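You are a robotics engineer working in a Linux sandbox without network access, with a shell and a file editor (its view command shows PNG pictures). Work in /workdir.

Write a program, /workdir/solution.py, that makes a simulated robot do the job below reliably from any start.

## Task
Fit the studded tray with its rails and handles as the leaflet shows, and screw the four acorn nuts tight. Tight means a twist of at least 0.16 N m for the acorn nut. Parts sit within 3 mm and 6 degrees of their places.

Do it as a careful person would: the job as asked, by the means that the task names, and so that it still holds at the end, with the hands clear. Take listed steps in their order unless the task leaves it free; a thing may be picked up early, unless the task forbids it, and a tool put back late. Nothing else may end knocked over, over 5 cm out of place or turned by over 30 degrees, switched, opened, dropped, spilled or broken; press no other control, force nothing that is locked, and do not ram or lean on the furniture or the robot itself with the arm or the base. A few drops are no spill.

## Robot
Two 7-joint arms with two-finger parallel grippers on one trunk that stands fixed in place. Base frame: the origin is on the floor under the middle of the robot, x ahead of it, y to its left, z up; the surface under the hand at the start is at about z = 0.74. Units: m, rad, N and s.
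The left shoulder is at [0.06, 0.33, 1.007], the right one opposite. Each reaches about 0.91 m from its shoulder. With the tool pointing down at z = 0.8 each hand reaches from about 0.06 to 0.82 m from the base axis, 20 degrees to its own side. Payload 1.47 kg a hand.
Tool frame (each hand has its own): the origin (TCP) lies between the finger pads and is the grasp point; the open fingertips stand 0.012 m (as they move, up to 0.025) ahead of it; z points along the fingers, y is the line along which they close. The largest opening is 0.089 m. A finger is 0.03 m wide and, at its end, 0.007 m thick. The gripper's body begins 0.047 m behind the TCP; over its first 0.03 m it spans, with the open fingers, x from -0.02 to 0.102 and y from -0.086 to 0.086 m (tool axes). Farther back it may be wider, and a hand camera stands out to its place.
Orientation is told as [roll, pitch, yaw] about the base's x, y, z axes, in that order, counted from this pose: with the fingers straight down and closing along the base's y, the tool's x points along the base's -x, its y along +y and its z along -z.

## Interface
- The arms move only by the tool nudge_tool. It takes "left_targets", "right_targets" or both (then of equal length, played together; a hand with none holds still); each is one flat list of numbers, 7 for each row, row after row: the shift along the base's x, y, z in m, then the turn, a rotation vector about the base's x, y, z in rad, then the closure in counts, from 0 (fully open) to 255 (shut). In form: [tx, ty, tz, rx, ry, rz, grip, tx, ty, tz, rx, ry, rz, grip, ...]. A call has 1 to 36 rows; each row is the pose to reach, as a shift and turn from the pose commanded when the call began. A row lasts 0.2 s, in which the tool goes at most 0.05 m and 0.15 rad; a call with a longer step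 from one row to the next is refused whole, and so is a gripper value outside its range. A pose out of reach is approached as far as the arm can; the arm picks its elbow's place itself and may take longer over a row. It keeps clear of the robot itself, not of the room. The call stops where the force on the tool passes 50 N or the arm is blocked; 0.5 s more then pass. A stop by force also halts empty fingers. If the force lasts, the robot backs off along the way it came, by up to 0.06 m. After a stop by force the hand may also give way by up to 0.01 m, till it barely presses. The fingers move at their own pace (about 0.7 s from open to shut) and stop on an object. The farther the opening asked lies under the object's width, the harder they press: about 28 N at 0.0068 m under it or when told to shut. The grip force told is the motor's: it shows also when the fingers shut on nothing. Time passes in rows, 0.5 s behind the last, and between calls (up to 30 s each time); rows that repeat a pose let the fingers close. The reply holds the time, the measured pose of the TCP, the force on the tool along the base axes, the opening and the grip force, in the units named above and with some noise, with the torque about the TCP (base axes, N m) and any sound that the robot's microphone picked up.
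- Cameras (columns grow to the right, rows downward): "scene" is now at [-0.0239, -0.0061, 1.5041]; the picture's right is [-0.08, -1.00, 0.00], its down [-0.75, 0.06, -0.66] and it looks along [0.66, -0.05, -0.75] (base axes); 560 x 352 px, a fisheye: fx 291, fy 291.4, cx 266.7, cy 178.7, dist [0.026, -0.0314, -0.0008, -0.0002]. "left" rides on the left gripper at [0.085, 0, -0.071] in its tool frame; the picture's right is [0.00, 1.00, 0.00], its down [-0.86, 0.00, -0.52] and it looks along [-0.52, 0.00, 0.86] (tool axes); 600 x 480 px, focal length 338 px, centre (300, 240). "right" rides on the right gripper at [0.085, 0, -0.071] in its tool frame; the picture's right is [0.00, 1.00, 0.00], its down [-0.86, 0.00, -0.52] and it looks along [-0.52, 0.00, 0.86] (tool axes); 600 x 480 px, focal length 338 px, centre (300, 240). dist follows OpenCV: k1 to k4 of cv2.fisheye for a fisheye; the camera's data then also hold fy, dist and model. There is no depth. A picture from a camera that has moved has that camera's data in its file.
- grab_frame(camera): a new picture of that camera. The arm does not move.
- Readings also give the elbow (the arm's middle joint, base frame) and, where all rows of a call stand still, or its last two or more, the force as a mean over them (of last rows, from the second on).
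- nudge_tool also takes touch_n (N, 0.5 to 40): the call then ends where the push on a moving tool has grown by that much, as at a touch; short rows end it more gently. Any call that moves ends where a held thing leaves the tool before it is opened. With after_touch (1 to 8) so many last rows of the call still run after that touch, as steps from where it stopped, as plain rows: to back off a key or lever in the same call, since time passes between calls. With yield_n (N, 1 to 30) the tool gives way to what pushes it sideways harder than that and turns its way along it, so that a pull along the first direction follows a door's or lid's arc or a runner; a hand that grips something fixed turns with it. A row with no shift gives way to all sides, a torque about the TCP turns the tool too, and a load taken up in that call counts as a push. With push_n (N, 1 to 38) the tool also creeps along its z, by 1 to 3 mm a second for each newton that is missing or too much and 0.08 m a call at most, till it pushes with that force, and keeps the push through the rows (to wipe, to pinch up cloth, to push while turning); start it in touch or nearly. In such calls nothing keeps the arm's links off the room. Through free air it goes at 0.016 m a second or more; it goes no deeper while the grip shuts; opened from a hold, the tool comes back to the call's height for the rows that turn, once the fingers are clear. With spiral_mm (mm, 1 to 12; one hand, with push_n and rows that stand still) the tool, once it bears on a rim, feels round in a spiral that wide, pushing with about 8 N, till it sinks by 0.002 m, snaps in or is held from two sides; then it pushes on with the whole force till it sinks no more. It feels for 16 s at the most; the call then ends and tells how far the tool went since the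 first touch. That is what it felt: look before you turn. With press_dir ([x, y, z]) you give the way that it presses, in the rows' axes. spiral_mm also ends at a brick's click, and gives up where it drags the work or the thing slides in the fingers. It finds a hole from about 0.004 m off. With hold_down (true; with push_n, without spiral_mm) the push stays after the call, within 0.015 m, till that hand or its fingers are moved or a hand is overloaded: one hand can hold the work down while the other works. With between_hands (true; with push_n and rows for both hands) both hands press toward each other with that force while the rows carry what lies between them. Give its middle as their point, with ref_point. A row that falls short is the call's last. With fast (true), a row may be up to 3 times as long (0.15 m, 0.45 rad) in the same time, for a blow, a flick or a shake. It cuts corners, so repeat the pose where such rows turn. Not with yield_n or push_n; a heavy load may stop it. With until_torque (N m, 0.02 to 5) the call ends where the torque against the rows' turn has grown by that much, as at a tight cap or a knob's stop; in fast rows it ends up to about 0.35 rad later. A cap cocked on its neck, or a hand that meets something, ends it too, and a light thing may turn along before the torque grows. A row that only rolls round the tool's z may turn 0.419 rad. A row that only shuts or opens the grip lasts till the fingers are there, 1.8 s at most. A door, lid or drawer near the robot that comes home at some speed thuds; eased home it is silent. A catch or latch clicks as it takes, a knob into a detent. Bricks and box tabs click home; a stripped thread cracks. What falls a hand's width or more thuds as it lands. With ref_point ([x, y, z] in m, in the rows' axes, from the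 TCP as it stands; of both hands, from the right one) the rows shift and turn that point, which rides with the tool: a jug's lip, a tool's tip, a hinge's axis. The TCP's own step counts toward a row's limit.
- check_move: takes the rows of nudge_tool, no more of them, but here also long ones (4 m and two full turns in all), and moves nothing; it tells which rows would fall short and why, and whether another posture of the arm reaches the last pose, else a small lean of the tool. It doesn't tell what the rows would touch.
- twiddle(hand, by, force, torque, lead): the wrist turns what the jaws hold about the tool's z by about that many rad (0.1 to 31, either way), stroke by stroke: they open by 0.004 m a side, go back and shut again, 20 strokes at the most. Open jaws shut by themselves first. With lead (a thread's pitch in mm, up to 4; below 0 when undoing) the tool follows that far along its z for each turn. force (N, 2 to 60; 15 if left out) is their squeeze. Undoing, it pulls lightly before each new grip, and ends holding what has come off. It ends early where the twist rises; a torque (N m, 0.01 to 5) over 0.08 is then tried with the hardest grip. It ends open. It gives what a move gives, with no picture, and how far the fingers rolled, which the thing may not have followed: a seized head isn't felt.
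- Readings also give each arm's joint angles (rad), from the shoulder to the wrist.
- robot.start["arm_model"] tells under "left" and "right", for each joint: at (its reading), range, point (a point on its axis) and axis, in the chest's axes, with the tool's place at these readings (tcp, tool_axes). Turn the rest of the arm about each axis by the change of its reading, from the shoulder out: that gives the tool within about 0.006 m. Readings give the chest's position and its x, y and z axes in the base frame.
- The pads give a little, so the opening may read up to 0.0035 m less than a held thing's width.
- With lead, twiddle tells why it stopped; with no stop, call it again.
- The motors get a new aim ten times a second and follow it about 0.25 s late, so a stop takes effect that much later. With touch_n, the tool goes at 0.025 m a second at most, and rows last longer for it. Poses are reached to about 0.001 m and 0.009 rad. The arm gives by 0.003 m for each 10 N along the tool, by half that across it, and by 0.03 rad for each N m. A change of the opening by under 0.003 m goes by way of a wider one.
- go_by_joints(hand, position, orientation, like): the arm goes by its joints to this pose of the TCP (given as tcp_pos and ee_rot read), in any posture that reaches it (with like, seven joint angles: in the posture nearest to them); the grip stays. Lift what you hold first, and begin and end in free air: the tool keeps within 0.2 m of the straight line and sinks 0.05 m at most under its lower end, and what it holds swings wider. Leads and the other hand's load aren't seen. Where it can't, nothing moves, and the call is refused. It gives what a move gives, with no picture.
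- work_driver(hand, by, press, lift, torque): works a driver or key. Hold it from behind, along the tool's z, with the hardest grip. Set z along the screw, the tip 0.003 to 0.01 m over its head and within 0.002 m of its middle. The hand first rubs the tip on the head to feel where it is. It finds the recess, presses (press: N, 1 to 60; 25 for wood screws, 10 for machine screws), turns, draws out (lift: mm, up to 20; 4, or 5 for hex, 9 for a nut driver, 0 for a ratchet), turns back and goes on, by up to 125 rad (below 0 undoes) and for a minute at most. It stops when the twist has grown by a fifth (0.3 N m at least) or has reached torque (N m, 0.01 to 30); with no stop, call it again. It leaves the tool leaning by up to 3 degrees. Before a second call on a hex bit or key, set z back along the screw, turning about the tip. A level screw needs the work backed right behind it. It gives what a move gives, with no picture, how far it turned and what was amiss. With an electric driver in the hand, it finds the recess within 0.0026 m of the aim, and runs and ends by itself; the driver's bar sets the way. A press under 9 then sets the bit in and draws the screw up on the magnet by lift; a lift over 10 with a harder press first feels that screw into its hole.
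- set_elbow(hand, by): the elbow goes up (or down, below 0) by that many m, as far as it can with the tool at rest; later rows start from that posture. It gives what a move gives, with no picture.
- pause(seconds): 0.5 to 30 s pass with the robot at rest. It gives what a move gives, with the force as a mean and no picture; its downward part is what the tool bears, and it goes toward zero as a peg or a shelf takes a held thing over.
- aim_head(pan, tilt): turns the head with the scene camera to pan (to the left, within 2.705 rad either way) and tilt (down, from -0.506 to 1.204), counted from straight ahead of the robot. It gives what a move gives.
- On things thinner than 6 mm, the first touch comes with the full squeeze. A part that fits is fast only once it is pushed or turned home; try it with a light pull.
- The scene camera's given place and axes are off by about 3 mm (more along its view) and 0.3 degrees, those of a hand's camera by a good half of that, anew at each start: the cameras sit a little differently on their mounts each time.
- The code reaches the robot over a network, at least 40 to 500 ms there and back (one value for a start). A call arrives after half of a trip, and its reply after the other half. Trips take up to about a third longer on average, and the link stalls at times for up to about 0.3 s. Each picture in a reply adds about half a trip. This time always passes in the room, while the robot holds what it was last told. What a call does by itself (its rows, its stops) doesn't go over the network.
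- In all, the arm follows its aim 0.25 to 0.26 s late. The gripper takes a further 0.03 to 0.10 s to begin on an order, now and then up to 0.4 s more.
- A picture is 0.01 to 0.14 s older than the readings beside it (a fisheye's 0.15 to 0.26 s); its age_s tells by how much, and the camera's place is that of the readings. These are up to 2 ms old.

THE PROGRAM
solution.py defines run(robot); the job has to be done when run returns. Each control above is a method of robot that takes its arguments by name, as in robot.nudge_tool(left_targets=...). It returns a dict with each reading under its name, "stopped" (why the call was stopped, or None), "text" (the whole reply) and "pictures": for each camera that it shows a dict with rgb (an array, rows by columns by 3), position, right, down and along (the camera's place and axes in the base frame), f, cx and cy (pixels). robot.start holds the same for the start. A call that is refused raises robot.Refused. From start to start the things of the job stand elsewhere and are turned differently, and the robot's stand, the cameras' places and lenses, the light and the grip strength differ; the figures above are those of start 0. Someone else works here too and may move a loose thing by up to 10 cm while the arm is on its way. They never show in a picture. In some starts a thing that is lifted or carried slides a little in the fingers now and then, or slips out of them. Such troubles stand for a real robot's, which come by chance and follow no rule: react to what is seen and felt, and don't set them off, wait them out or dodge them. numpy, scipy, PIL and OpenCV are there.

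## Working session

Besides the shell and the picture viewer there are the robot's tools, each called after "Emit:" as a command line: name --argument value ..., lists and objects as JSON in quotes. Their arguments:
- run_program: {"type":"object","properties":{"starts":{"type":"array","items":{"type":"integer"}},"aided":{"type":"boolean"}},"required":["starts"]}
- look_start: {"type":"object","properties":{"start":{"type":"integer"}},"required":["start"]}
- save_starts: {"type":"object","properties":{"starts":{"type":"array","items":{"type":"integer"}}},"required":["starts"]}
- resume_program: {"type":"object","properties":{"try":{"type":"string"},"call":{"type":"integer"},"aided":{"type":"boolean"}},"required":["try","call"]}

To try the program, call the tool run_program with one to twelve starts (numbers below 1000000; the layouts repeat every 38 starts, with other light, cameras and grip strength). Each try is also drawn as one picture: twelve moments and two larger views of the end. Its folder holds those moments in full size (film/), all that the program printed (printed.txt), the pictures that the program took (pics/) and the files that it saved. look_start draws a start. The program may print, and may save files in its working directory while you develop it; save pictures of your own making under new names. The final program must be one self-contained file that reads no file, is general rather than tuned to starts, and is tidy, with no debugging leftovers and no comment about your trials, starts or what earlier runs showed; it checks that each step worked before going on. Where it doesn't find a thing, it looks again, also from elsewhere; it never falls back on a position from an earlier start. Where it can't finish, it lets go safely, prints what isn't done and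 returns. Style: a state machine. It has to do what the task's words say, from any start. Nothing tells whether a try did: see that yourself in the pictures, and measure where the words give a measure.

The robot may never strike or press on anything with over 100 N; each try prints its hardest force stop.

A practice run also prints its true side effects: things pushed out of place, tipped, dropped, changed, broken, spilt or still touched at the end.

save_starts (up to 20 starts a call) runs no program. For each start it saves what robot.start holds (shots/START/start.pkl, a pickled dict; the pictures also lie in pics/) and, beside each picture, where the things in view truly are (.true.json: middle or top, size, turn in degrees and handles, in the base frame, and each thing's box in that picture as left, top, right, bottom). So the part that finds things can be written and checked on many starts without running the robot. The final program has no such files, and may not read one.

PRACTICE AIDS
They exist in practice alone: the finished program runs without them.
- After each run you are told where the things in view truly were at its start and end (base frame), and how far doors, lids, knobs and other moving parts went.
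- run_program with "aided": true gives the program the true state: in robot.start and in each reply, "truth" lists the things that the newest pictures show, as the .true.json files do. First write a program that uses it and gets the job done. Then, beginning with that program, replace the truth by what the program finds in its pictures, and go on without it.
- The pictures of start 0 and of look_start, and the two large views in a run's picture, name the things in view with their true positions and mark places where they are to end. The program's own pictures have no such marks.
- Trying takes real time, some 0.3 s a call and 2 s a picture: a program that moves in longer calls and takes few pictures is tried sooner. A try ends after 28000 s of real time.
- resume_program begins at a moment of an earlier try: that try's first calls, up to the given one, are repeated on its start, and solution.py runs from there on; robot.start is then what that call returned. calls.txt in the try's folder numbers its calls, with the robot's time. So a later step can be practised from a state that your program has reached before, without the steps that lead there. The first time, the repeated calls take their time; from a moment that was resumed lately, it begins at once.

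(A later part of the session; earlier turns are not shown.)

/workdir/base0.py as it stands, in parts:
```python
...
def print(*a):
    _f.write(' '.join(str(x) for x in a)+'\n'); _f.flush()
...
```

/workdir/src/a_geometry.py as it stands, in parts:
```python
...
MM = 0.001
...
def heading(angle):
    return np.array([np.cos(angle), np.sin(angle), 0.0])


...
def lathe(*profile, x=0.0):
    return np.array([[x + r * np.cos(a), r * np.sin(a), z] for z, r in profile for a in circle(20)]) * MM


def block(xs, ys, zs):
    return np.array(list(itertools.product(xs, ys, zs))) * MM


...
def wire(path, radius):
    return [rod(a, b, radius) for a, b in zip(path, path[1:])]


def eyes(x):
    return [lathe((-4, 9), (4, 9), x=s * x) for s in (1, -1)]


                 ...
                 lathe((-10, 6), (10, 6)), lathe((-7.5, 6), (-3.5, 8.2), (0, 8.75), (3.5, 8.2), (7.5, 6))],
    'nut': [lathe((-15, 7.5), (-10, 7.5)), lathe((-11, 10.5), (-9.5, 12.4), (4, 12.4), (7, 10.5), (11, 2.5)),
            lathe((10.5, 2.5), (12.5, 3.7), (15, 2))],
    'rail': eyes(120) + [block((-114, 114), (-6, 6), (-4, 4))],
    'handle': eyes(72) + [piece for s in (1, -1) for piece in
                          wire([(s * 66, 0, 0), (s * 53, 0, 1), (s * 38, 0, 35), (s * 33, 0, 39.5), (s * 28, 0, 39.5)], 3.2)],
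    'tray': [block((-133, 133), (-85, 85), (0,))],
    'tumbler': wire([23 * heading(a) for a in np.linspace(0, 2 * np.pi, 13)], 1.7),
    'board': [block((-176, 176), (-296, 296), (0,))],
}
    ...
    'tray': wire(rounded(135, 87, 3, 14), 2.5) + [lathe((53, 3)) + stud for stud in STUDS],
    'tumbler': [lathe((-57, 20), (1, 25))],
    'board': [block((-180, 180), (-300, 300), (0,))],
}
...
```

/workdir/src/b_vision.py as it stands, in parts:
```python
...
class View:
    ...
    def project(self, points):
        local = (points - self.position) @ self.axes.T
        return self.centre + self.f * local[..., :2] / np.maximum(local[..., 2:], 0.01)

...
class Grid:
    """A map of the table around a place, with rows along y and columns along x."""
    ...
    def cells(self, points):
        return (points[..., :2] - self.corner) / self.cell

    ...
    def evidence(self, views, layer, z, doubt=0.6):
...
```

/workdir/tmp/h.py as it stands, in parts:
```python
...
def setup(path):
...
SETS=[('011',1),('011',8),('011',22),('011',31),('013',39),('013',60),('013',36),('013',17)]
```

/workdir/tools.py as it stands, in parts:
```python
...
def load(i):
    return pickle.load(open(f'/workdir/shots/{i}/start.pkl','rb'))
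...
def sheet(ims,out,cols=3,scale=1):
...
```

View /workdir/tmp/a.png

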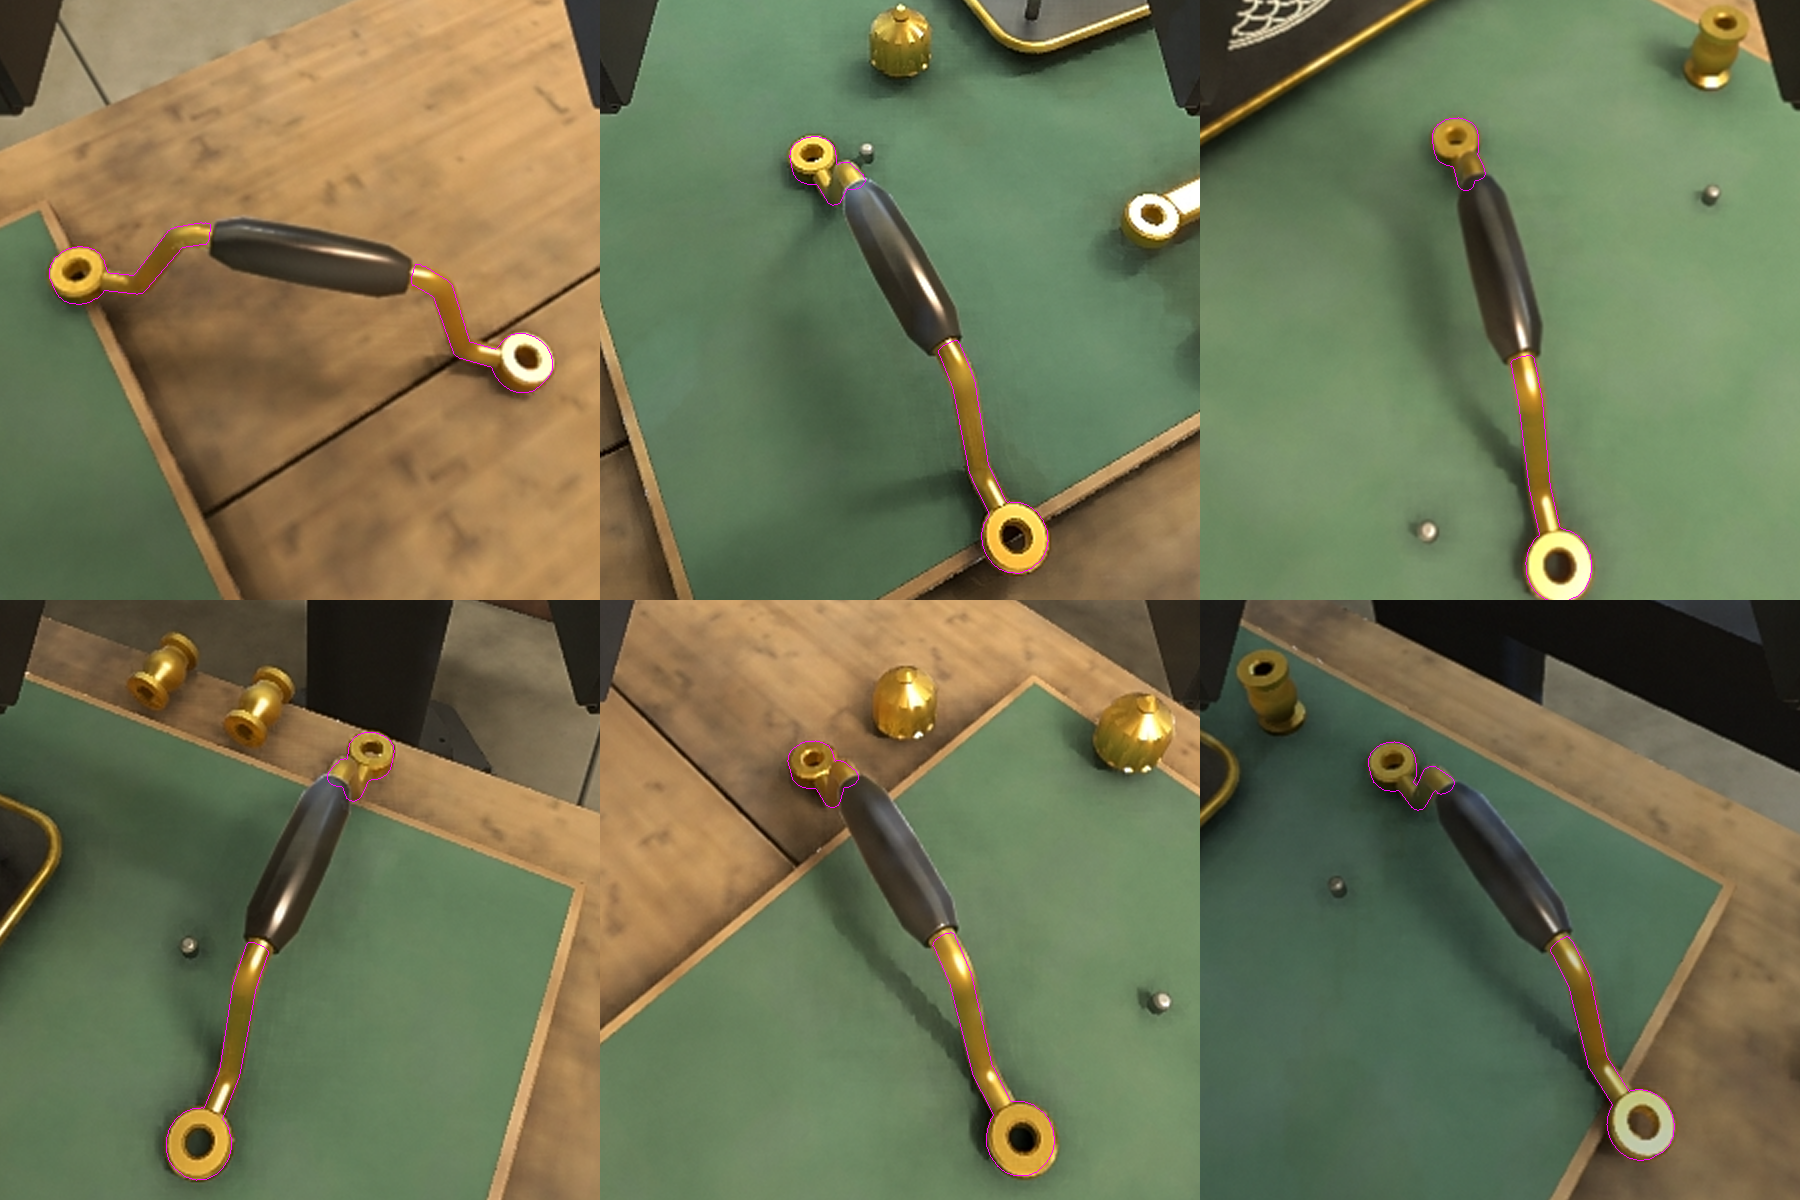

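```bash
cd /workdir && for s in 60 17; do grep -v "^real" runs/013_start$s/log.txt | sed 's/  */ /g' | cut -c1-190 | awk 'NR%2==1'; done; python -c "
from tools import *
s=load(0); print(s['arm_model']['right'])"
```

```text
survey left True err 0.0032 ease 1.00 st 0.516 tw 1.54 [ 0.401 0.199 -0.3 1.684 0.375 1.26 -1.58 ] elbow [ 0.004 -0.013 -0.004] 10.7 []
survey left True err 0.0013 ease 1.00 st 0.494 tw -0.48 [ 0.86 0.124 -0.496 1.82 -0.091 0.89 0.422] elbow [-0.007 -0.016 -0.003] 21.6 []
tray left True err 0.0023 ease 0.67 st 0.582 tw -2.38 [ 1.089 0.71 -0.609 1.318 0.405 1.234 2.164] elbow [-0.036 -0.045 -0.01 ] 27.9 []
tray left True err 0.0038 ease 0.43 st 0.616 tw -1.30 [ 1.051 0.93 -0.429 1.045 -0.017 1.023 1.122] elbow [-0.028 -0.026 -0.005] 33.9 []
tray left True err 0.0016 ease 1.00 st 0.583 tw 0.91 [ 0.632 0.644 0.079 1.306 -0.051 1.197 -0.887] elbow [ 0.004 0.008 -0.003] 40.0 []
tray left True err 0.0039 ease 0.69 st 0.603 tw 1.76 [ 0.646 0.763 0.157 1.147 -0.368 1.194 -1.714] elbow [ 0.011 0.012 -0.001] 45.3 []
tray left True err 0.0023 ease 1.00 st 0.551 tw -0.01 [ 0.67 0.463 -0.079 1.529 0.047 0.85 -0.023] elbow [-0.003 -0.004 0.002] 52.0 []
brass baluster[0.459, 0.048, 0.749] left True err 0.0019 ease 1.00 st 0.447 tw 0.00 [ 0.681 0.278 -0.075 2.025 0.031 0.845 -0.028] elbow [-0.003 -0.004 -0.001] 58.9 []
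brass baluster[0.46, 0.093, 0.749] left True err 0.0017 ease 1.00 st 0.410 tw -1.15 [ 0.738 0.166 -0.251 2.183 0.056 0.794 1.119] elbow [-0.008 -0.014 0.001] 64.2 []
brass baluster[0.46, 0.093, 0.749] left True err 0.0009 ease 1.00 st 0.410 tw 1.15 [ 0.541 0.161 0.042 2.18 -0.01 0.801 -1.141] elbow [ 0.001 0.002 -0. ] 70.9 []
survey right True err 0.0019 ease 1.00 st 0.553 tw 1.99 [ 2.761 -0.48 -2.325 1.492 -0.742 1.246 2.18 ] elbow [ 0.018 -0.063 -0.011] 84.5 []
tray right True err 0.0028 ease 1.00 st 0.507 tw 2.19 [ 2.845 -0.55 -2.18 1.723 -0.492 1.131 2.51 ] elbow [ 0.051 -0.083 -0.024] 92.6 []
tray right True err 0.0030 ease 1.00 st 0.523 tw 1.25 [ 3.016 -0.834 -2.07 1.606 -1.21 1.159 1.588] elbow [ 0.087 -0.097 -0.051] 99.3 []
tray right True err 0.0022 ease 1.00 st 0.570 tw -0.18 [ 2.834 -1.026 -1.888 1.337 -0.958 1.433 0.297] elbow [ 0.068 -0.119 -0.072] 104.8 []
tray right True err 0.0029 ease 1.00 st 0.508 tw -1.11 [ 2.632 -0.986 -1.677 1.676 -0.995 1.428 -0.511] elbow [ 0.11 -0.147 -0.1 ] 110.1 []
tray right True err 0.0015 ease 1.00 st 0.518 tw -1.93 [ 2.285 -1.419 -1.644 1.679 -0.958 1.087 -0.93 ] elbow [ 0.031 -0.213 -0.176] 116.8 []
acorn nut[0.46, -0.217, 0.752] right True err 0.0014 ease 1.00 st 0.363 tw 1.15 [ 1.848 -0.494 -1.571 2.328 -0.635 0.923 1.62 ] elbow [ 0.035 -0.131 -0.036] 123.9 []
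acorn nut[0.46, -0.217, 0.752] right True err 0.0011 ease 1.00 st 0.363 tw -1.15 [ 1.995 -0.967 -1.482 2.281 -1.044 1.248 -0.4 ] elbow [ 0.094 -0.215 -0.123] 130.6 []
arched handle[0.597, -0.335, 0.772] right True err 0.0016 ease 1.00 st 0.500 tw 0.00 [ 2.161 -0.869 -1.843 1.724 -0.885 1.264 0.541] elbow [ 0.011 -0.165 -0.075] 136.5 []
survey left True err 0.0037 ease 1.00 st 0.352 tw 1.60 [ 0.305 -0.541 -0.206 2.416 0.204 1.225 -1.513] elbow [ 0.001 0.038 -0.002] 9.6 []
survey left True err 0.0023 ease 1.00 st 0.332 tw -0.58 [ 0.351 -0.59 0.108 2.475 -0.11 0.942 0.501] elbow [-0.009 -0.02 -0.002] 20.0 []
tray left True err 0.0052 ease 1.00 st 0.393 tw -2.12 [ 0.353 -0.028 0.459 2.236 0.014 0.925 2.103] elbow [-0.002 -0.003 0.001] 26.2 []
tray left True err 0.0026 ease 1.00 st 0.466 tw -1.66 [ 0.518 0.363 0.552 1.927 -0.737 0.946 1.789] elbow [ 0.039 0.024 -0.006] 31.2 []
tray left True err 0.0004 ease 1.00 st 0.414 tw 0.72 [-0.169 0.082 1.063 2.162 -0.087 0.946 -0.653] elbow [ 0.017 0.012 -0.001] 37.1 []
tray left True err 0.0037 ease 1.00 st 0.442 tw 1.48 [-0.065 0.353 1.093 2.005 -0.653 1.065 -1.248] elbow [ 0.069 0.038 -0.013] 42.1 []
tray left True err 0.0031 ease 1.00 st 0.379 tw -0.23 [-1.646 0.195 2.452 2.297 -0.276 0.719 0.38 ] elbow [ 0.027 0.025 -0.003] 48.4 []
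brass baluster[0.268, 0.066, 0.749] left True err 0.0020 ease 1.00 st 0.300 tw 0.00 [-1.604 0.237 2.499 2.59 -0.206 0.759 0.157] elbow [ 0.033 0.029 -0.002] 55.1 []
brass baluster[0.325, 0.301, 0.749] left True err 0.0007 ease 1.00 st 0.223 tw -1.12 [-2.477 0.639 2.45 2.836 -0.51 0.895 1.513] elbow [ 0.009 0.11 -0.022] 60.7 []
brass baluster[0.325, 0.301, 0.749] left True err 0.0015 ease 1.00 st 0.223 tw 1.12 [-1.967 0.913 2.121 2.794 -0.84 1.121 -0.466] elbow [ 0.056 0.198 -0.083] 67.0 []
survey right True err 0.0017 ease 0.97 st 0.520 tw 2.03 [ 0.604 0.176 -0.232 1.681 -0.239 1.408 1.997] elbow [-0.002 0.01 0.002] 78.9 []
tray right True err 0.0019 ease 0.34 st 0.384 tw 2.52 [ 0.696 -0.058 0.119 2.271 0.007 0.934 2.508] elbow [0. 0.004 0.001] 86.6 []
tray right True err 0.0028 ease 1.00 st 0.433 tw 1.65 [ 0.846 0.209 0.136 2.089 -0.585 0.815 1.676] elbow [ 0.005 -0.006 0. ] 92.2 []
tray right True err 0.0033 ease 1.00 st 0.431 tw 0.09 [ 0.728 0.136 -0.038 2.093 0.009 0.915 0.093] elbow [-0.003 0.002 0.001] 97.2 []
tray right True err 0.0028 ease 1.00 st 0.386 tw -0.78 [ 0.667 -0.047 0.15 2.271 0.01 0.918 -0.792] elbow [ 0.002 0.003 -0. ] 102.4 []
tray right True err 0.0023 ease 1.00 st 0.343 tw -2.02 [ 0.464 0.051 -0.089 2.438 0.995 0.689 -2.028] elbow [-0. -0.001 -0.001] 108.8 []
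acorn nut[0.251, -0.041, 0.752] right True err 0.0004 ease 1.00 st 0.297 tw 1.14 [ 0.443 -0.236 0.482 2.594 0.161 0.768 1.011] elbow [-0.023 0.024 -0.001] 114.5 []
acorn nut[0.251, -0.041, 0.752] right True err 0.0005 ease 1.00 st 0.297 tw -1.14 [ 0.756 -0.223 0.295 2.604 0.099 0.752 -1.216] elbow [-0.016 0.011 -0.002] 120.7 []
{'at': [1.48353, -0.41277, -0.87057, 1.99299, -0.3159, 1.42977, -2.43927], 'range': [[-3.05433, 3.05433], [-2.02458, 2.05949], [-3.05433, 3.05433], [-0.05236, 3.15905], [-3.05433, 3.05433], [-1.65806, 3.10669], [-3.05433, 3.05433]], 'point': [[0.06, -0.33, 0.0], [0.06, -0.33, 0.0], [0.0498, -0.4471, 0.2684], [0.0925, -0.4197, 0.282], [0.3748, -0.2124, 0.3071], [0.3748, -0.2124, 0.3071], [0.4329, -0.1634, 0.2102]], 'axis': [[0.0, 0.0, 1.0], [-0.9962, 0.0872, 0.0], [-0.035, -0.3996, 0.916], [-0.5809, 0.754, 0.3067], [0.7561, 0.6393, -0.1396], [-0.6458, 0.7635, -0.001], [0.0013, -0.0002, -1.0]], 'slides': [False, False, False, False, False, False, False], 'tcp': [0.4331, -0.1634, 0.0604], 'tool_axes': [[-1.0, 0.0003, -0.0013], [0.0003, 1.0, -0.0002], [0.0013, -0.0002, -1.0]]}
```

```bash
cd /workdir && python - <<'E'
s=open('src/a_geometry.py').read()
s=s.replace("""    'nut': [lathe((-15, 7.5), (-10, 7.5)), lathe((-11, 10.5), (-9.5, 12.4), (4, 12.4), (7, 10.5), (11, 2.5)),
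            lathe((10.5, 2.5), (12.5, 3.7), (15, 2))],""","""    'nut': [lathe((-15, 7.5), (-10, 7.5)), lathe((-11, 7.5), (-9.5, 12), (2, 11.8), (6.5, 10), (11, 2.5)),
            lathe((10.5, 2.3), (12.7, 3.6), (15, 1.5))],""")
s=s.replace("""wire([(s * 66, 0, 0), (s * 53, 0, 1), (s * 38, 0, 35), (s * 33, 0, 39.5), (s * 28, 0, 39.5)], 3.2)]""","""wire([(s * 66, 0, -1), (s * 52.5, 0, 1), (s * 45, 0, 18), (s * 37.5, 0, 34.5), (s * 28.5, 0, 39.5)], 3)]""")
s=s.replace("lathe((-4, 9), (4, 9), x=s * x)","lathe((-4, 8.7), (4, 8.7), x=s * x)").replace("block((-114, 114), (-6, 6), (-4, 4))","block((-114, 114), (-5.7, 5.7), (-4, 4))")
s=s.replace("""    'tumbler': wire([23 * heading(a) for a in np.linspace(0, 2 * np.pi, 13)], 1.7),\n""","").replace("""    'tumbler': [lathe((-57, 20), (1, 25))],\n""","")
open('src/a_geometry.py','w').write(s)
E
cat > tmp/t6.py <<'E'
exec(open('/workdir/tmp/h.py').read())
ims=[]
for r,st in (SETS[3],SETS[2]):
    D,A,S,b,tr=setup(f'runs/{r}_start{st}/data.pkl'); v=D[0]['view']
    im=np.dstack([np.uint8(v.grey)]*3); im=cv2.resize(im,None,fx=3,fy=3,interpolation=cv2.INTER_CUBIC)
    for (x0,x1,z1,col) in [(0.24,0.33,1.03,(255,0,0)),(0.26,0.35,1.0,(0,255,0))]:
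        P=b.p*[1,1,0]+np.array([[x0,0.21,0.74],[x0,-0.21,0.74],[x1,-0.21,z1],[x1,0.21,z1]])
        cv2.polylines(im,[np.int32((v.project(P)+0.5)*3)],True,col,1)
    ims.append(im[:750,300:1300])
    g=Grid(b.p,np.array([0.35,0.55]),2*MM)
    e=g.evidence(S,'tray',0.745,0.3); e=np.dstack([np.uint8(127+127*e)]*3)
    for x in np.arange(-0.3,0.31,0.1): cv2.line(e,*[np.int32(g.cells(b.p+[x,y,0])) for y in(-1,1)],(255,0,0))
    for y in np.arange(-0.5,0.51,0.1): cv2.line(e,*[np.int32(g.cells(b.p+[x,y,0])) for x in(-1,1)],(255,0,0))
    ims.append(cv2.resize(e.transpose(1,0,2)[::-1,::-1],None,fx=1.8,fy=1.8))
sheet(ims,'tmp/a.png',2,0.9)
E
python tmp/t6.py
```

```text
(no output)
```

View /workdir/tmp/a.png

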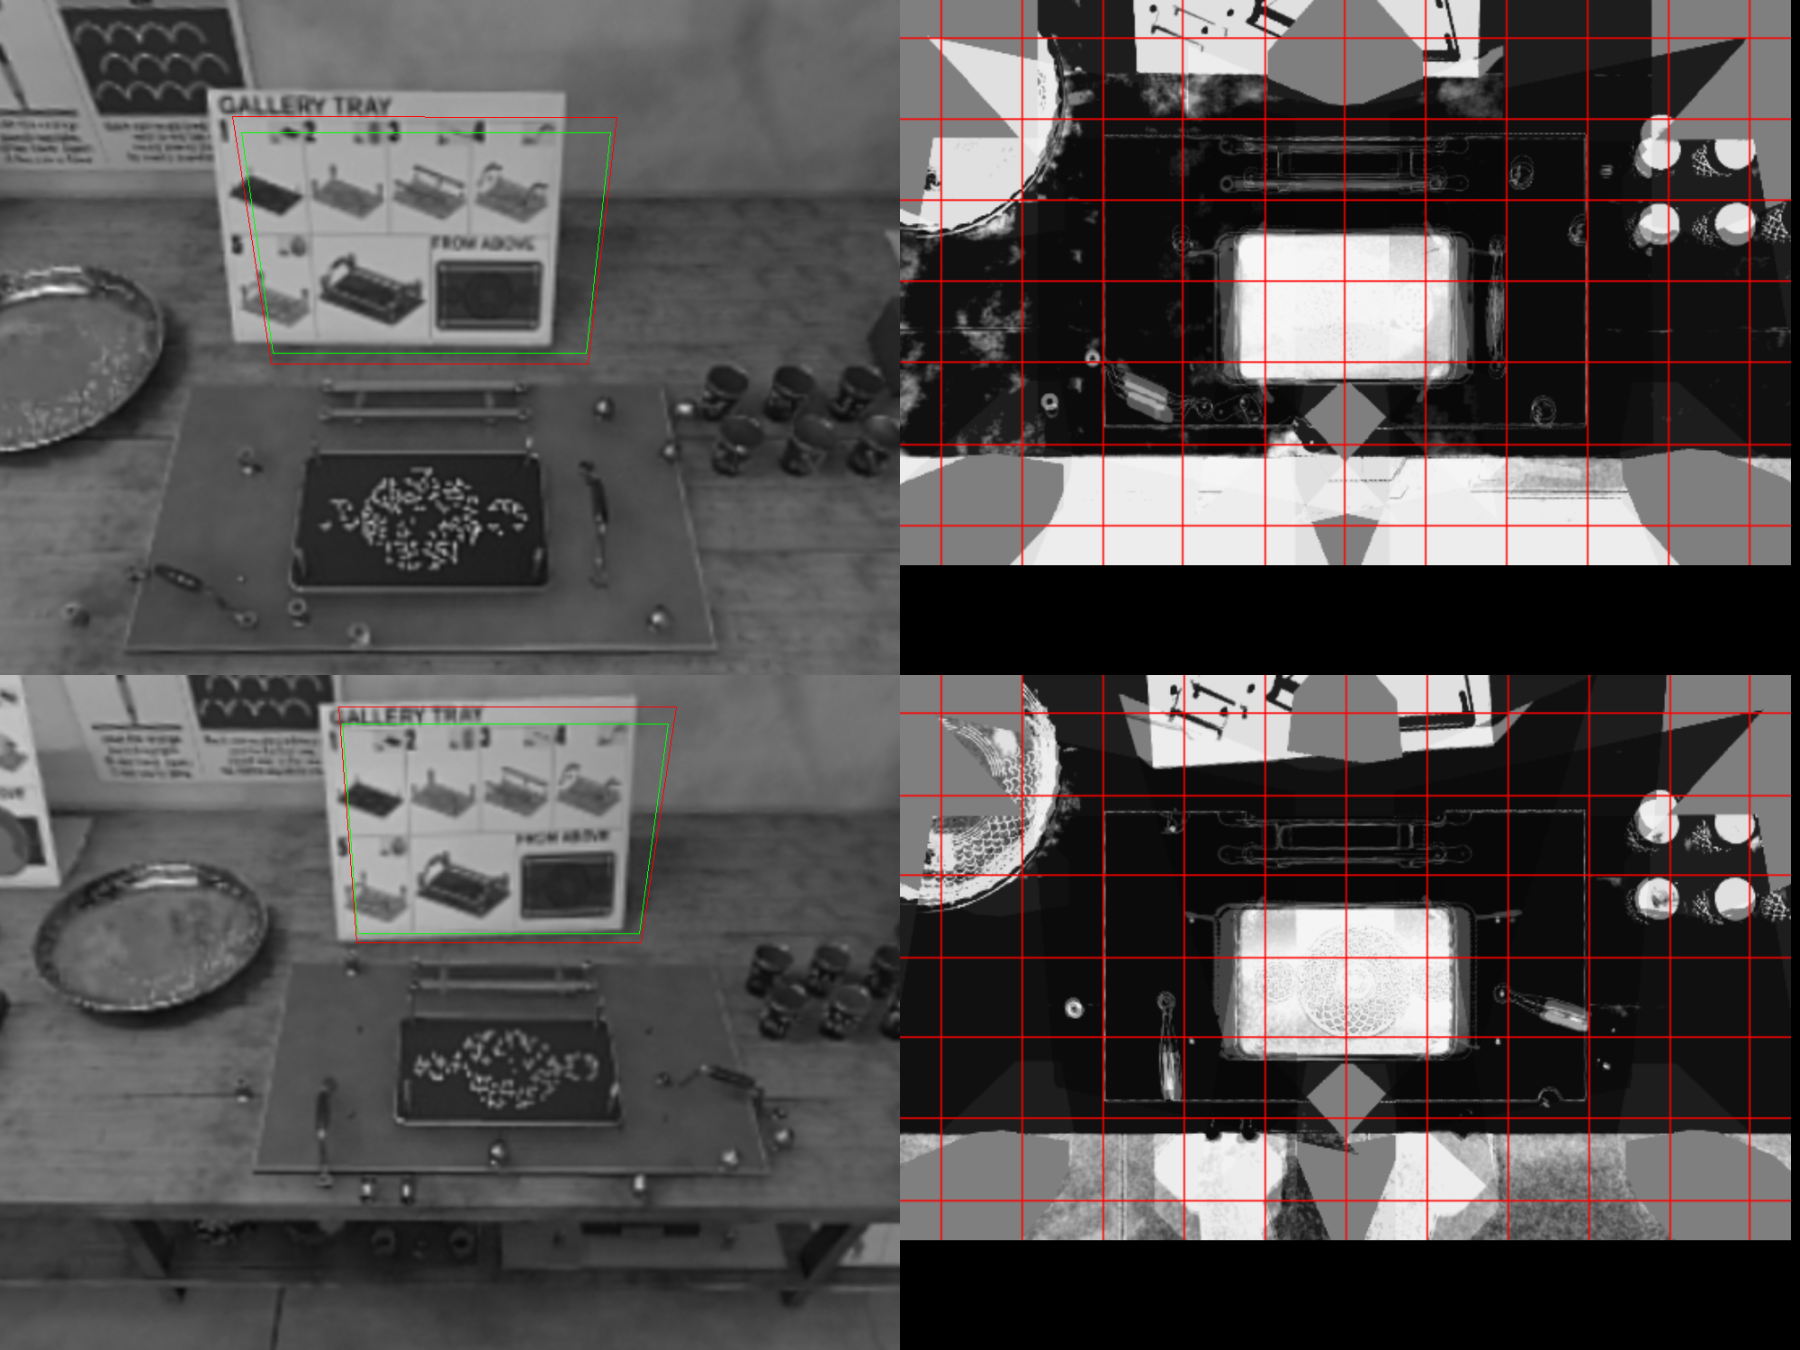

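```bash
cd /workdir && ls runs/010_start0; cat runs/010_start0/solution.py 2>/dev/null | tail -50 | cut -c1-220; tail -12 runs/010_start0/printed.txt | cut -c1-260; sed -n '60,66p' runs/010_start0/calls.txt | cut -c1-400
```

```text
c.pkl
calls.txt
film
film.png
k0.pkl
k12.pkl
k15.pkl
k18.pkl
k21.pkl
k24.pkl
k27.pkl
k3.pkl
k30.pkl
k33.pkl
k6.pkl
k9.pkl
log.txt
n1_held.pkl
n1_over.pkl
n1_pre.pkl
pics
printed.txt
s.pkl
solution.py
        r=s.call('grab_frame',camera=h)
        pickle.dump({'pic':r['pictures'][h],'truth':r.get('truth'),'last':{k:v for k,v in s.last.items() if k!='pictures'}},open(f'{tag}.pkl','wb'))
        return r

def fit(b,h,src,zs,Q,dst,zd_top,zd_end,Q2,w,tag,down=True):
    print('==',tag)
    b.move(h,[src[0],src[1],0.92],Q,grip=cnt(w+0.012))
    b.exact(h,np.array([src[0],src[1],zs+0.03]),Q); b.shot(h,tag+'_pre')
    b.exact(h,np.array([src[0],src[1],zs]),Q,step=0.02)
    b.rel(h,[0,0,0],grip=cnt(w-0.01),hold=1); off=b.pose(h)[0]-[src[0],src[1],zs]; print('off',off,b.last[h+'_gripper_width'])
    b.move(h,[src[0],src[1],0.92],Q); b.shot(h,tag+'_held')
    b.move(h,[dst[0],dst[1],0.92],Q2)
    b.exact(h,np.array([dst[0],dst[1],zd_top+0.003]),Q2); b.shot(h,tag+'_over'); print('over',b.pose(h)[0])
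    b.rel(h,[0,0,zd_end-zd_top-0.01],step=0.004,touch_n=4)
    if down and b.pose(h)[0][2]>zd_end+0.004:
        b.rel(h,[0,0,0],hold=3,push_n=5,spiral_mm=4)
def off(b,h,w):
    b.rel(h,[0,0,0],grip=cnt(w+0.012),hold=1); b.rel(h,[0,0,0.07]); b.shot(h,'x%d'%b.n)
def run(robot):
    b=B(robot); L='left'; R='right'
    b.move(R,[0.5,-0.15,0.95],rot(0)); b.shot(R,'s')
    st=np.array([0.654,-0.1415]); A=0.6
    fit(b,R,[0.484,-0.291],0.752+0.012+0.025,rot(-np.pi/2),st,0.816+0.037,0.803+0.037,rot(-np.pi+A),0.025,'n1',down=False)
    b.rel(R,[0,0,0],hold=2,push_n=4)
    def turn(a,dz,g,n=4,pre=None,**k):
        rows=[]
        if pre is not None: rows+=[0,0,0,0,0,0,pre]
        for i in range(1,n+1): rows+=[0,0,dz*i/n,0,0,a*i/n,g]
        return b.call('nudge_tool',right_targets=[float(x) for x in rows],**k)
    def st_(): 
        t=[t for t in b.last['truth'] if t['name']=='acorn nut' and t['centre'][2]>0.8]
        print('   nut',[(x['centre'],x['yaw'],x['foot_top_z']) for x in t],b.tru('studded tray'))
    tight=0
    for k in range(34):
        b.v=1
        r=turn(-2*A,-0.0002,cnt(0.015),until_torque=0.2)
        if k%3==0 or r['stopped']: b.shot(R,'k%d'%k); b.v=0; b.call('pause',seconds=0.5); st_()
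        if r['stopped']:
            tight+=1
            if tight>=3: break
        b.v=0
        p,Q=b.pose(R); b.grip[R]=cnt(0.031); b.rel(R,[0,0,0])
        zt=0.8515-min(0.007,k*0.0003)
        b.move(R,[st[0],st[1],zt],rot(-np.pi+A)); b.grip[R]=cnt(0.015); b.rel(R,[0,0,0])
    b.grip[R]=cnt(0.031); b.rel(R,[0,0,0]); b.v=1
    for z in (0.8445,0.848):
        b.move(R,[st[0],st[1],z],rot(-np.pi)); 
        r=turn(1.5,0,cnt(0.031),n=15,until_torque=0.05)
    b.move(R,[st[0],st[1],0.85],rot(-np.pi)); 
    b.rel(R,[0,0,0.08],grip=cnt(0.04)); b.shot(R,'c')
60 86.7 s nudge_tool
61 87.8 s nudge_tool
62 89.2 s nudge_tool
63 89.3 s grab_frame
64 90.6 s nudge_tool
65 92.0 s nudge_tool
66 93.2 s nudge_tool
```

```bash
cd /workdir && ls -la . src tmp runs | head -120
```

```text
.:
total 56
drwxr-xr-x  8 agent agent 4096 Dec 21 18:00 .
drwxr-xr-x 22 root  root  4096 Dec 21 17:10 ..
-rw-r--r--  1 agent agent 3736 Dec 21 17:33 base0.py
drwxr-xr-x  2 agent agent 4096 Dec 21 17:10 pics
drwxr-xr-x 19 agent agent 4096 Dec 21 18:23 runs
drwxr-xr-x 40 agent agent 4096 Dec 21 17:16 shots
-rw-r--r--  1 agent agent 9314 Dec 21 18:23 solution.py
drwxr-xr-x  2 agent agent 4096 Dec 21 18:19 src
drwxr-xr-x  3 agent agent 4096 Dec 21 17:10 start0
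drwxr-xr-x  2 agent agent 4096 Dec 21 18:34 tmp
-rw-r--r--  1 agent agent 1611 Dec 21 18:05 tools.py

runs:
total 76
drwxr-xr-x 19 agent agent 4096 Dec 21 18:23 .
drwxr-xr-x  8 agent agent 4096 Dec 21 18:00 ..
drwxr-xr-x  4 agent agent 4096 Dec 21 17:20 003_start0
drwxr-xr-x  4 agent agent 4096 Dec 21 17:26 004_start0
drwxr-xr-x  4 agent agent 4096 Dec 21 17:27 005_start0
drwxr-xr-x  4 agent agent 4096 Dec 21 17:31 006_start0
drwxr-xr-x  4 agent agent 4096 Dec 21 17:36 007_start0
drwxr-xr-x  4 agent agent 4096 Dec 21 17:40 008_start0
drwxr-xr-x  4 agent agent 4096 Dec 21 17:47 009_start0
drwxr-xr-x  4 agent agent 4096 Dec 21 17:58 010_start0
drwxr-xr-x  4 agent agent 4096 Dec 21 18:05 011_start1
drwxr-xr-x  4 agent agent 4096 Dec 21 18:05 011_start22
drwxr-xr-x  4 agent agent 4096 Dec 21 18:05 011_start31
drwxr-xr-x  4 agent agent 4096 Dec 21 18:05 011_start8
drwxr-xr-x  4 agent agent 4096 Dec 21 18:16 012_start0
drwxr-xr-x  4 agent agent 4096 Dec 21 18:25 013_start17
drwxr-xr-x  4 agent agent 4096 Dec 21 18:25 013_start36
drwxr-xr-x  4 agent agent 4096 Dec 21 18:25 013_start39
drwxr-xr-x  4 agent agent 4096 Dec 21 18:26 013_start60

src:
total 44
drwxr-xr-x 2 agent agent  4096 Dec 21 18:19 .
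drwxr-xr-x 8 agent agent  4096 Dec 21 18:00 ..
-rw-r--r-- 1 agent agent  5266 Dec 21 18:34 a_geometry.py
-rw-r--r-- 1 agent agent 16114 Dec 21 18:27 b_vision.py
-rw-r--r-- 1 agent agent  3312 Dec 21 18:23 collect.py
-rw-r--r-- 1 agent agent  6002 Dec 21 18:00 core.py

tmp:
total 8172
drwxr-xr-x 2 agent agent    4096 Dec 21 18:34 .
drwxr-xr-x 8 agent agent    4096 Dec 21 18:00 ..
-rw-r--r-- 1 agent agent  952985 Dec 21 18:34 a.png
-rw-r--r-- 1 agent agent 3083751 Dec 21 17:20 b.png
-rw-r--r-- 1 agent agent    1388 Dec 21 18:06 c1.py
-rw-r--r-- 1 agent agent    1354 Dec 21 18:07 c2.py
-rw-r--r-- 1 agent agent     891 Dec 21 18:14 c3.py
-rw-r--r-- 1 agent agent     852 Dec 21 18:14 c4.py
-rw-r--r-- 1 agent agent     767 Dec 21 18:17 c5.py
-rw-r--r-- 1 agent agent    1185 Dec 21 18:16 g1.py
-rw-r--r-- 1 agent agent    3125 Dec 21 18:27 h.py
-rw-r--r-- 1 agent agent   27637 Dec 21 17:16 layouts.txt
-rw-r--r-- 1 agent agent 2243803 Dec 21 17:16 m0.png
-rw-r--r-- 1 agent agent 1992694 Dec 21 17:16 m1.png
-rw-r--r-- 1 agent agent    1311 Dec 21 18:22 t1.py
-rw-r--r-- 1 agent agent    1838 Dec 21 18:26 t2.py
-rw-r--r-- 1 agent agent     310 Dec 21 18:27 t3.py
-rw-r--r-- 1 agent agent     823 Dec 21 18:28 t4.py
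-rw-r--r-- 1 agent agent    2284 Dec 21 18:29 t5.py
-rw-r--r-- 1 agent agent     971 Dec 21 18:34 t6.py
```

```bash
cd /workdir && cat src/a_geometry.py
```

```text
"""Fits the studded tray with balusters, rails and handles, and screws its four acorn nuts tight."""
import copy
import itertools

import cv2
import numpy as np
from scipy.optimize import least_squares
from scipy.spatial.transform import Rotation

MM = 0.001
UP = np.array([0.0, 0.0, 1.0])
TOOL_DOWN = np.diag([-1.0, 1.0, -1.0])
TABLE, FELT, TRAY_FLOOR, STUD_TOP = 0.740, 0.752, 0.763, 0.816
STUDS = np.array([[120, 72, 0], [120, -72, 0], [-120, -72, 0], [-120, 72, 0]]) * MM


class Trouble(Exception):
    """A step did not work out."""


# ---------------------------------------------------------------- geometry

def unit(v):
    v = np.asarray(v, float)
    return v / np.maximum(np.linalg.norm(v, axis=-1, keepdims=True), 1e-12)


def dot(a, b):
    return np.sum(a * b, axis=-1)


def angle_between(a, b):
    return np.arccos(np.clip(dot(a, b), -1, 1))


def heading(angle):
    return np.array([np.cos(angle), np.sin(angle), 0.0])


def azimuth(v):
    return np.arctan2(v[1], v[0])


def wrap(angle):
    return (angle + np.pi) % (2 * np.pi) - np.pi


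def apart(a, b):
    return np.hypot(a[0] - b[0], a[1] - b[1])


def turn(vector):
    return cv2.Rodrigues(np.asarray(vector, float))[0]


def rotvec(matrix):
    return Rotation.from_matrix(matrix).as_rotvec()


def circle(count):
    return np.arange(count) * 2 * np.pi / count


def tool_axes(side, pitch=0.0):
    """Tool pointing down with its camera toward the azimuth side; a positive pitch raises the camera."""
    return turn(UP * (side + np.pi)) @ turn([0.0, pitch, 0.0]) @ TOOL_DOWN


# ---------------------------------------------------------------- shapes: lists of convex pieces, given in mm

def lathe(*profile, x=0.0):
    return np.array([[x + r * np.cos(a), r * np.sin(a), z] for z, r in profile for a in circle(20)]) * MM


def block(xs, ys, zs):
    return np.array(list(itertools.product(xs, ys, zs))) * MM


def rod(a, b, radius):
    along = unit(np.subtract(b, a))
    across = unit(np.cross(along, [0.1, 0.2, 1.0]))
    return np.array([end + radius * turn(along * t) @ across for end in (a, b) for t in circle(12)]) * MM


def wire(path, radius):
    return [rod(a, b, radius) for a, b in zip(path, path[1:])]


def eyes(x):
    return [lathe((-4, 8.7), (4, 8.7), x=s * x) for s in (1, -1)]


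def rounded(x, y, z, radius):
    centres = [(x - radius, y - radius), (radius - x, y - radius), (radius - x, radius - y), (x - radius, radius - y)]
    path = [[*centre, z] + radius * heading((k + t) * np.pi / 2) for k, centre in enumerate(centres) for t in (0, 0.5, 1)]
    return path + path[:1]


def gripper(gap):
    """The fingers with their links, then the body, its back box and the camera, in the tool frame."""
    y, tip = gap / MM / 2, np.interp(gap, [0.03, 0.06, 0.089], [25, 21, 12])
    pieces = []
    for s in (1, -1):
        finger = [(y, tip), (y + 7, tip), (y + 12, tip - 22), (y + 19, tip - 45), (y, tip - 50)]
        link = [(y + 19, tip - 45), (y + 52, tip - 72), (50, -80), (y, tip - 50)]
        pieces += [np.array([[x, s * a, b] for a, b in outline for x in (-half, half)]) * MM
                   for outline, half in ((finger, 15), (link, 10))]
    body = np.vstack([block((-20, 20), (-52, 52), (-47,)), block((-40, 40), (-53, 53), (-150, -290))])
    return pieces + [body, block((-54, -20), (-20, 20), (-120, -85)), block((66, 102), (-22, 22), (-90, -55))]


OUTLINE = {
    'baluster': [lathe((-14, 9), (-11.5, 9), (-9.8, 6)), lathe((14, 9), (11.5, 9), (9.8, 6)),
                 lathe((-10, 6), (10, 6)), lathe((-7.5, 6), (-3.5, 8.2), (0, 8.75), (3.5, 8.2), (7.5, 6))],
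    'nut': [lathe((-15, 7.5), (-10, 7.5)), lathe((-11, 7.5), (-9.5, 12), (2, 11.8), (6.5, 10), (11, 2.5)),
            lathe((10.5, 2.3), (12.7, 3.6), (15, 1.5))],
    'rail': eyes(120) + [block((-114, 114), (-5.7, 5.7), (-4, 4))],
    'handle': eyes(72) + [piece for s in (1, -1) for piece in
                          wire([(s * 66, 0, -1), (s * 52.5, 0, 1), (s * 45, 0, 18), (s * 37.5, 0, 34.5), (s * 28.5, 0, 39.5)], 3)],
    'tray': [block((-133, 133), (-85, 85), (0,))],
    'board': [block((-176, 176), (-296, 296), (0,))],
}
BULK = {
    'handle': [rod((-28, 0, 39.5), (28, 0, 39.5), 7.7)],
    'tray': wire(rounded(135, 87, 3, 14), 2.5) + [lathe((53, 3)) + stud for stud in STUDS],
    'board': [block((-180, 180), (-300, 300), (0,))],
}


class Thing:
    """A kind of thing at a pose; its outline is what shows in the colour it is found by."""

    def __init__(self, kind, p, R=np.eye(3)):
        self.kind, self.p, self.R = kind, np.array(p, float), R
        self.score = self.cover = 0.0

    def moved(self, shift=0.0, rotation=(0, 0, 0)):
        return Thing(self.kind, self.p + shift, turn(rotation) @ self.R)

    def outline(self):
        return [piece @ self.R.T + self.p for piece in OUTLINE[self.kind]]

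    def solid(self):
        return self.outline() + [piece @ self.R.T + self.p for piece in BULK.get(self.kind, [])]

    def local(self, p):
        return (p - self.p) @ self.R

    @property
    def foot(self):
        return min(piece[:, 2].min() for piece in self.solid())

    @property
    def tilt(self):
        return angle_between(self.R[:, 2], UP)

    def resting(self, level):
        return self.moved(UP * (level - self.foot))
```

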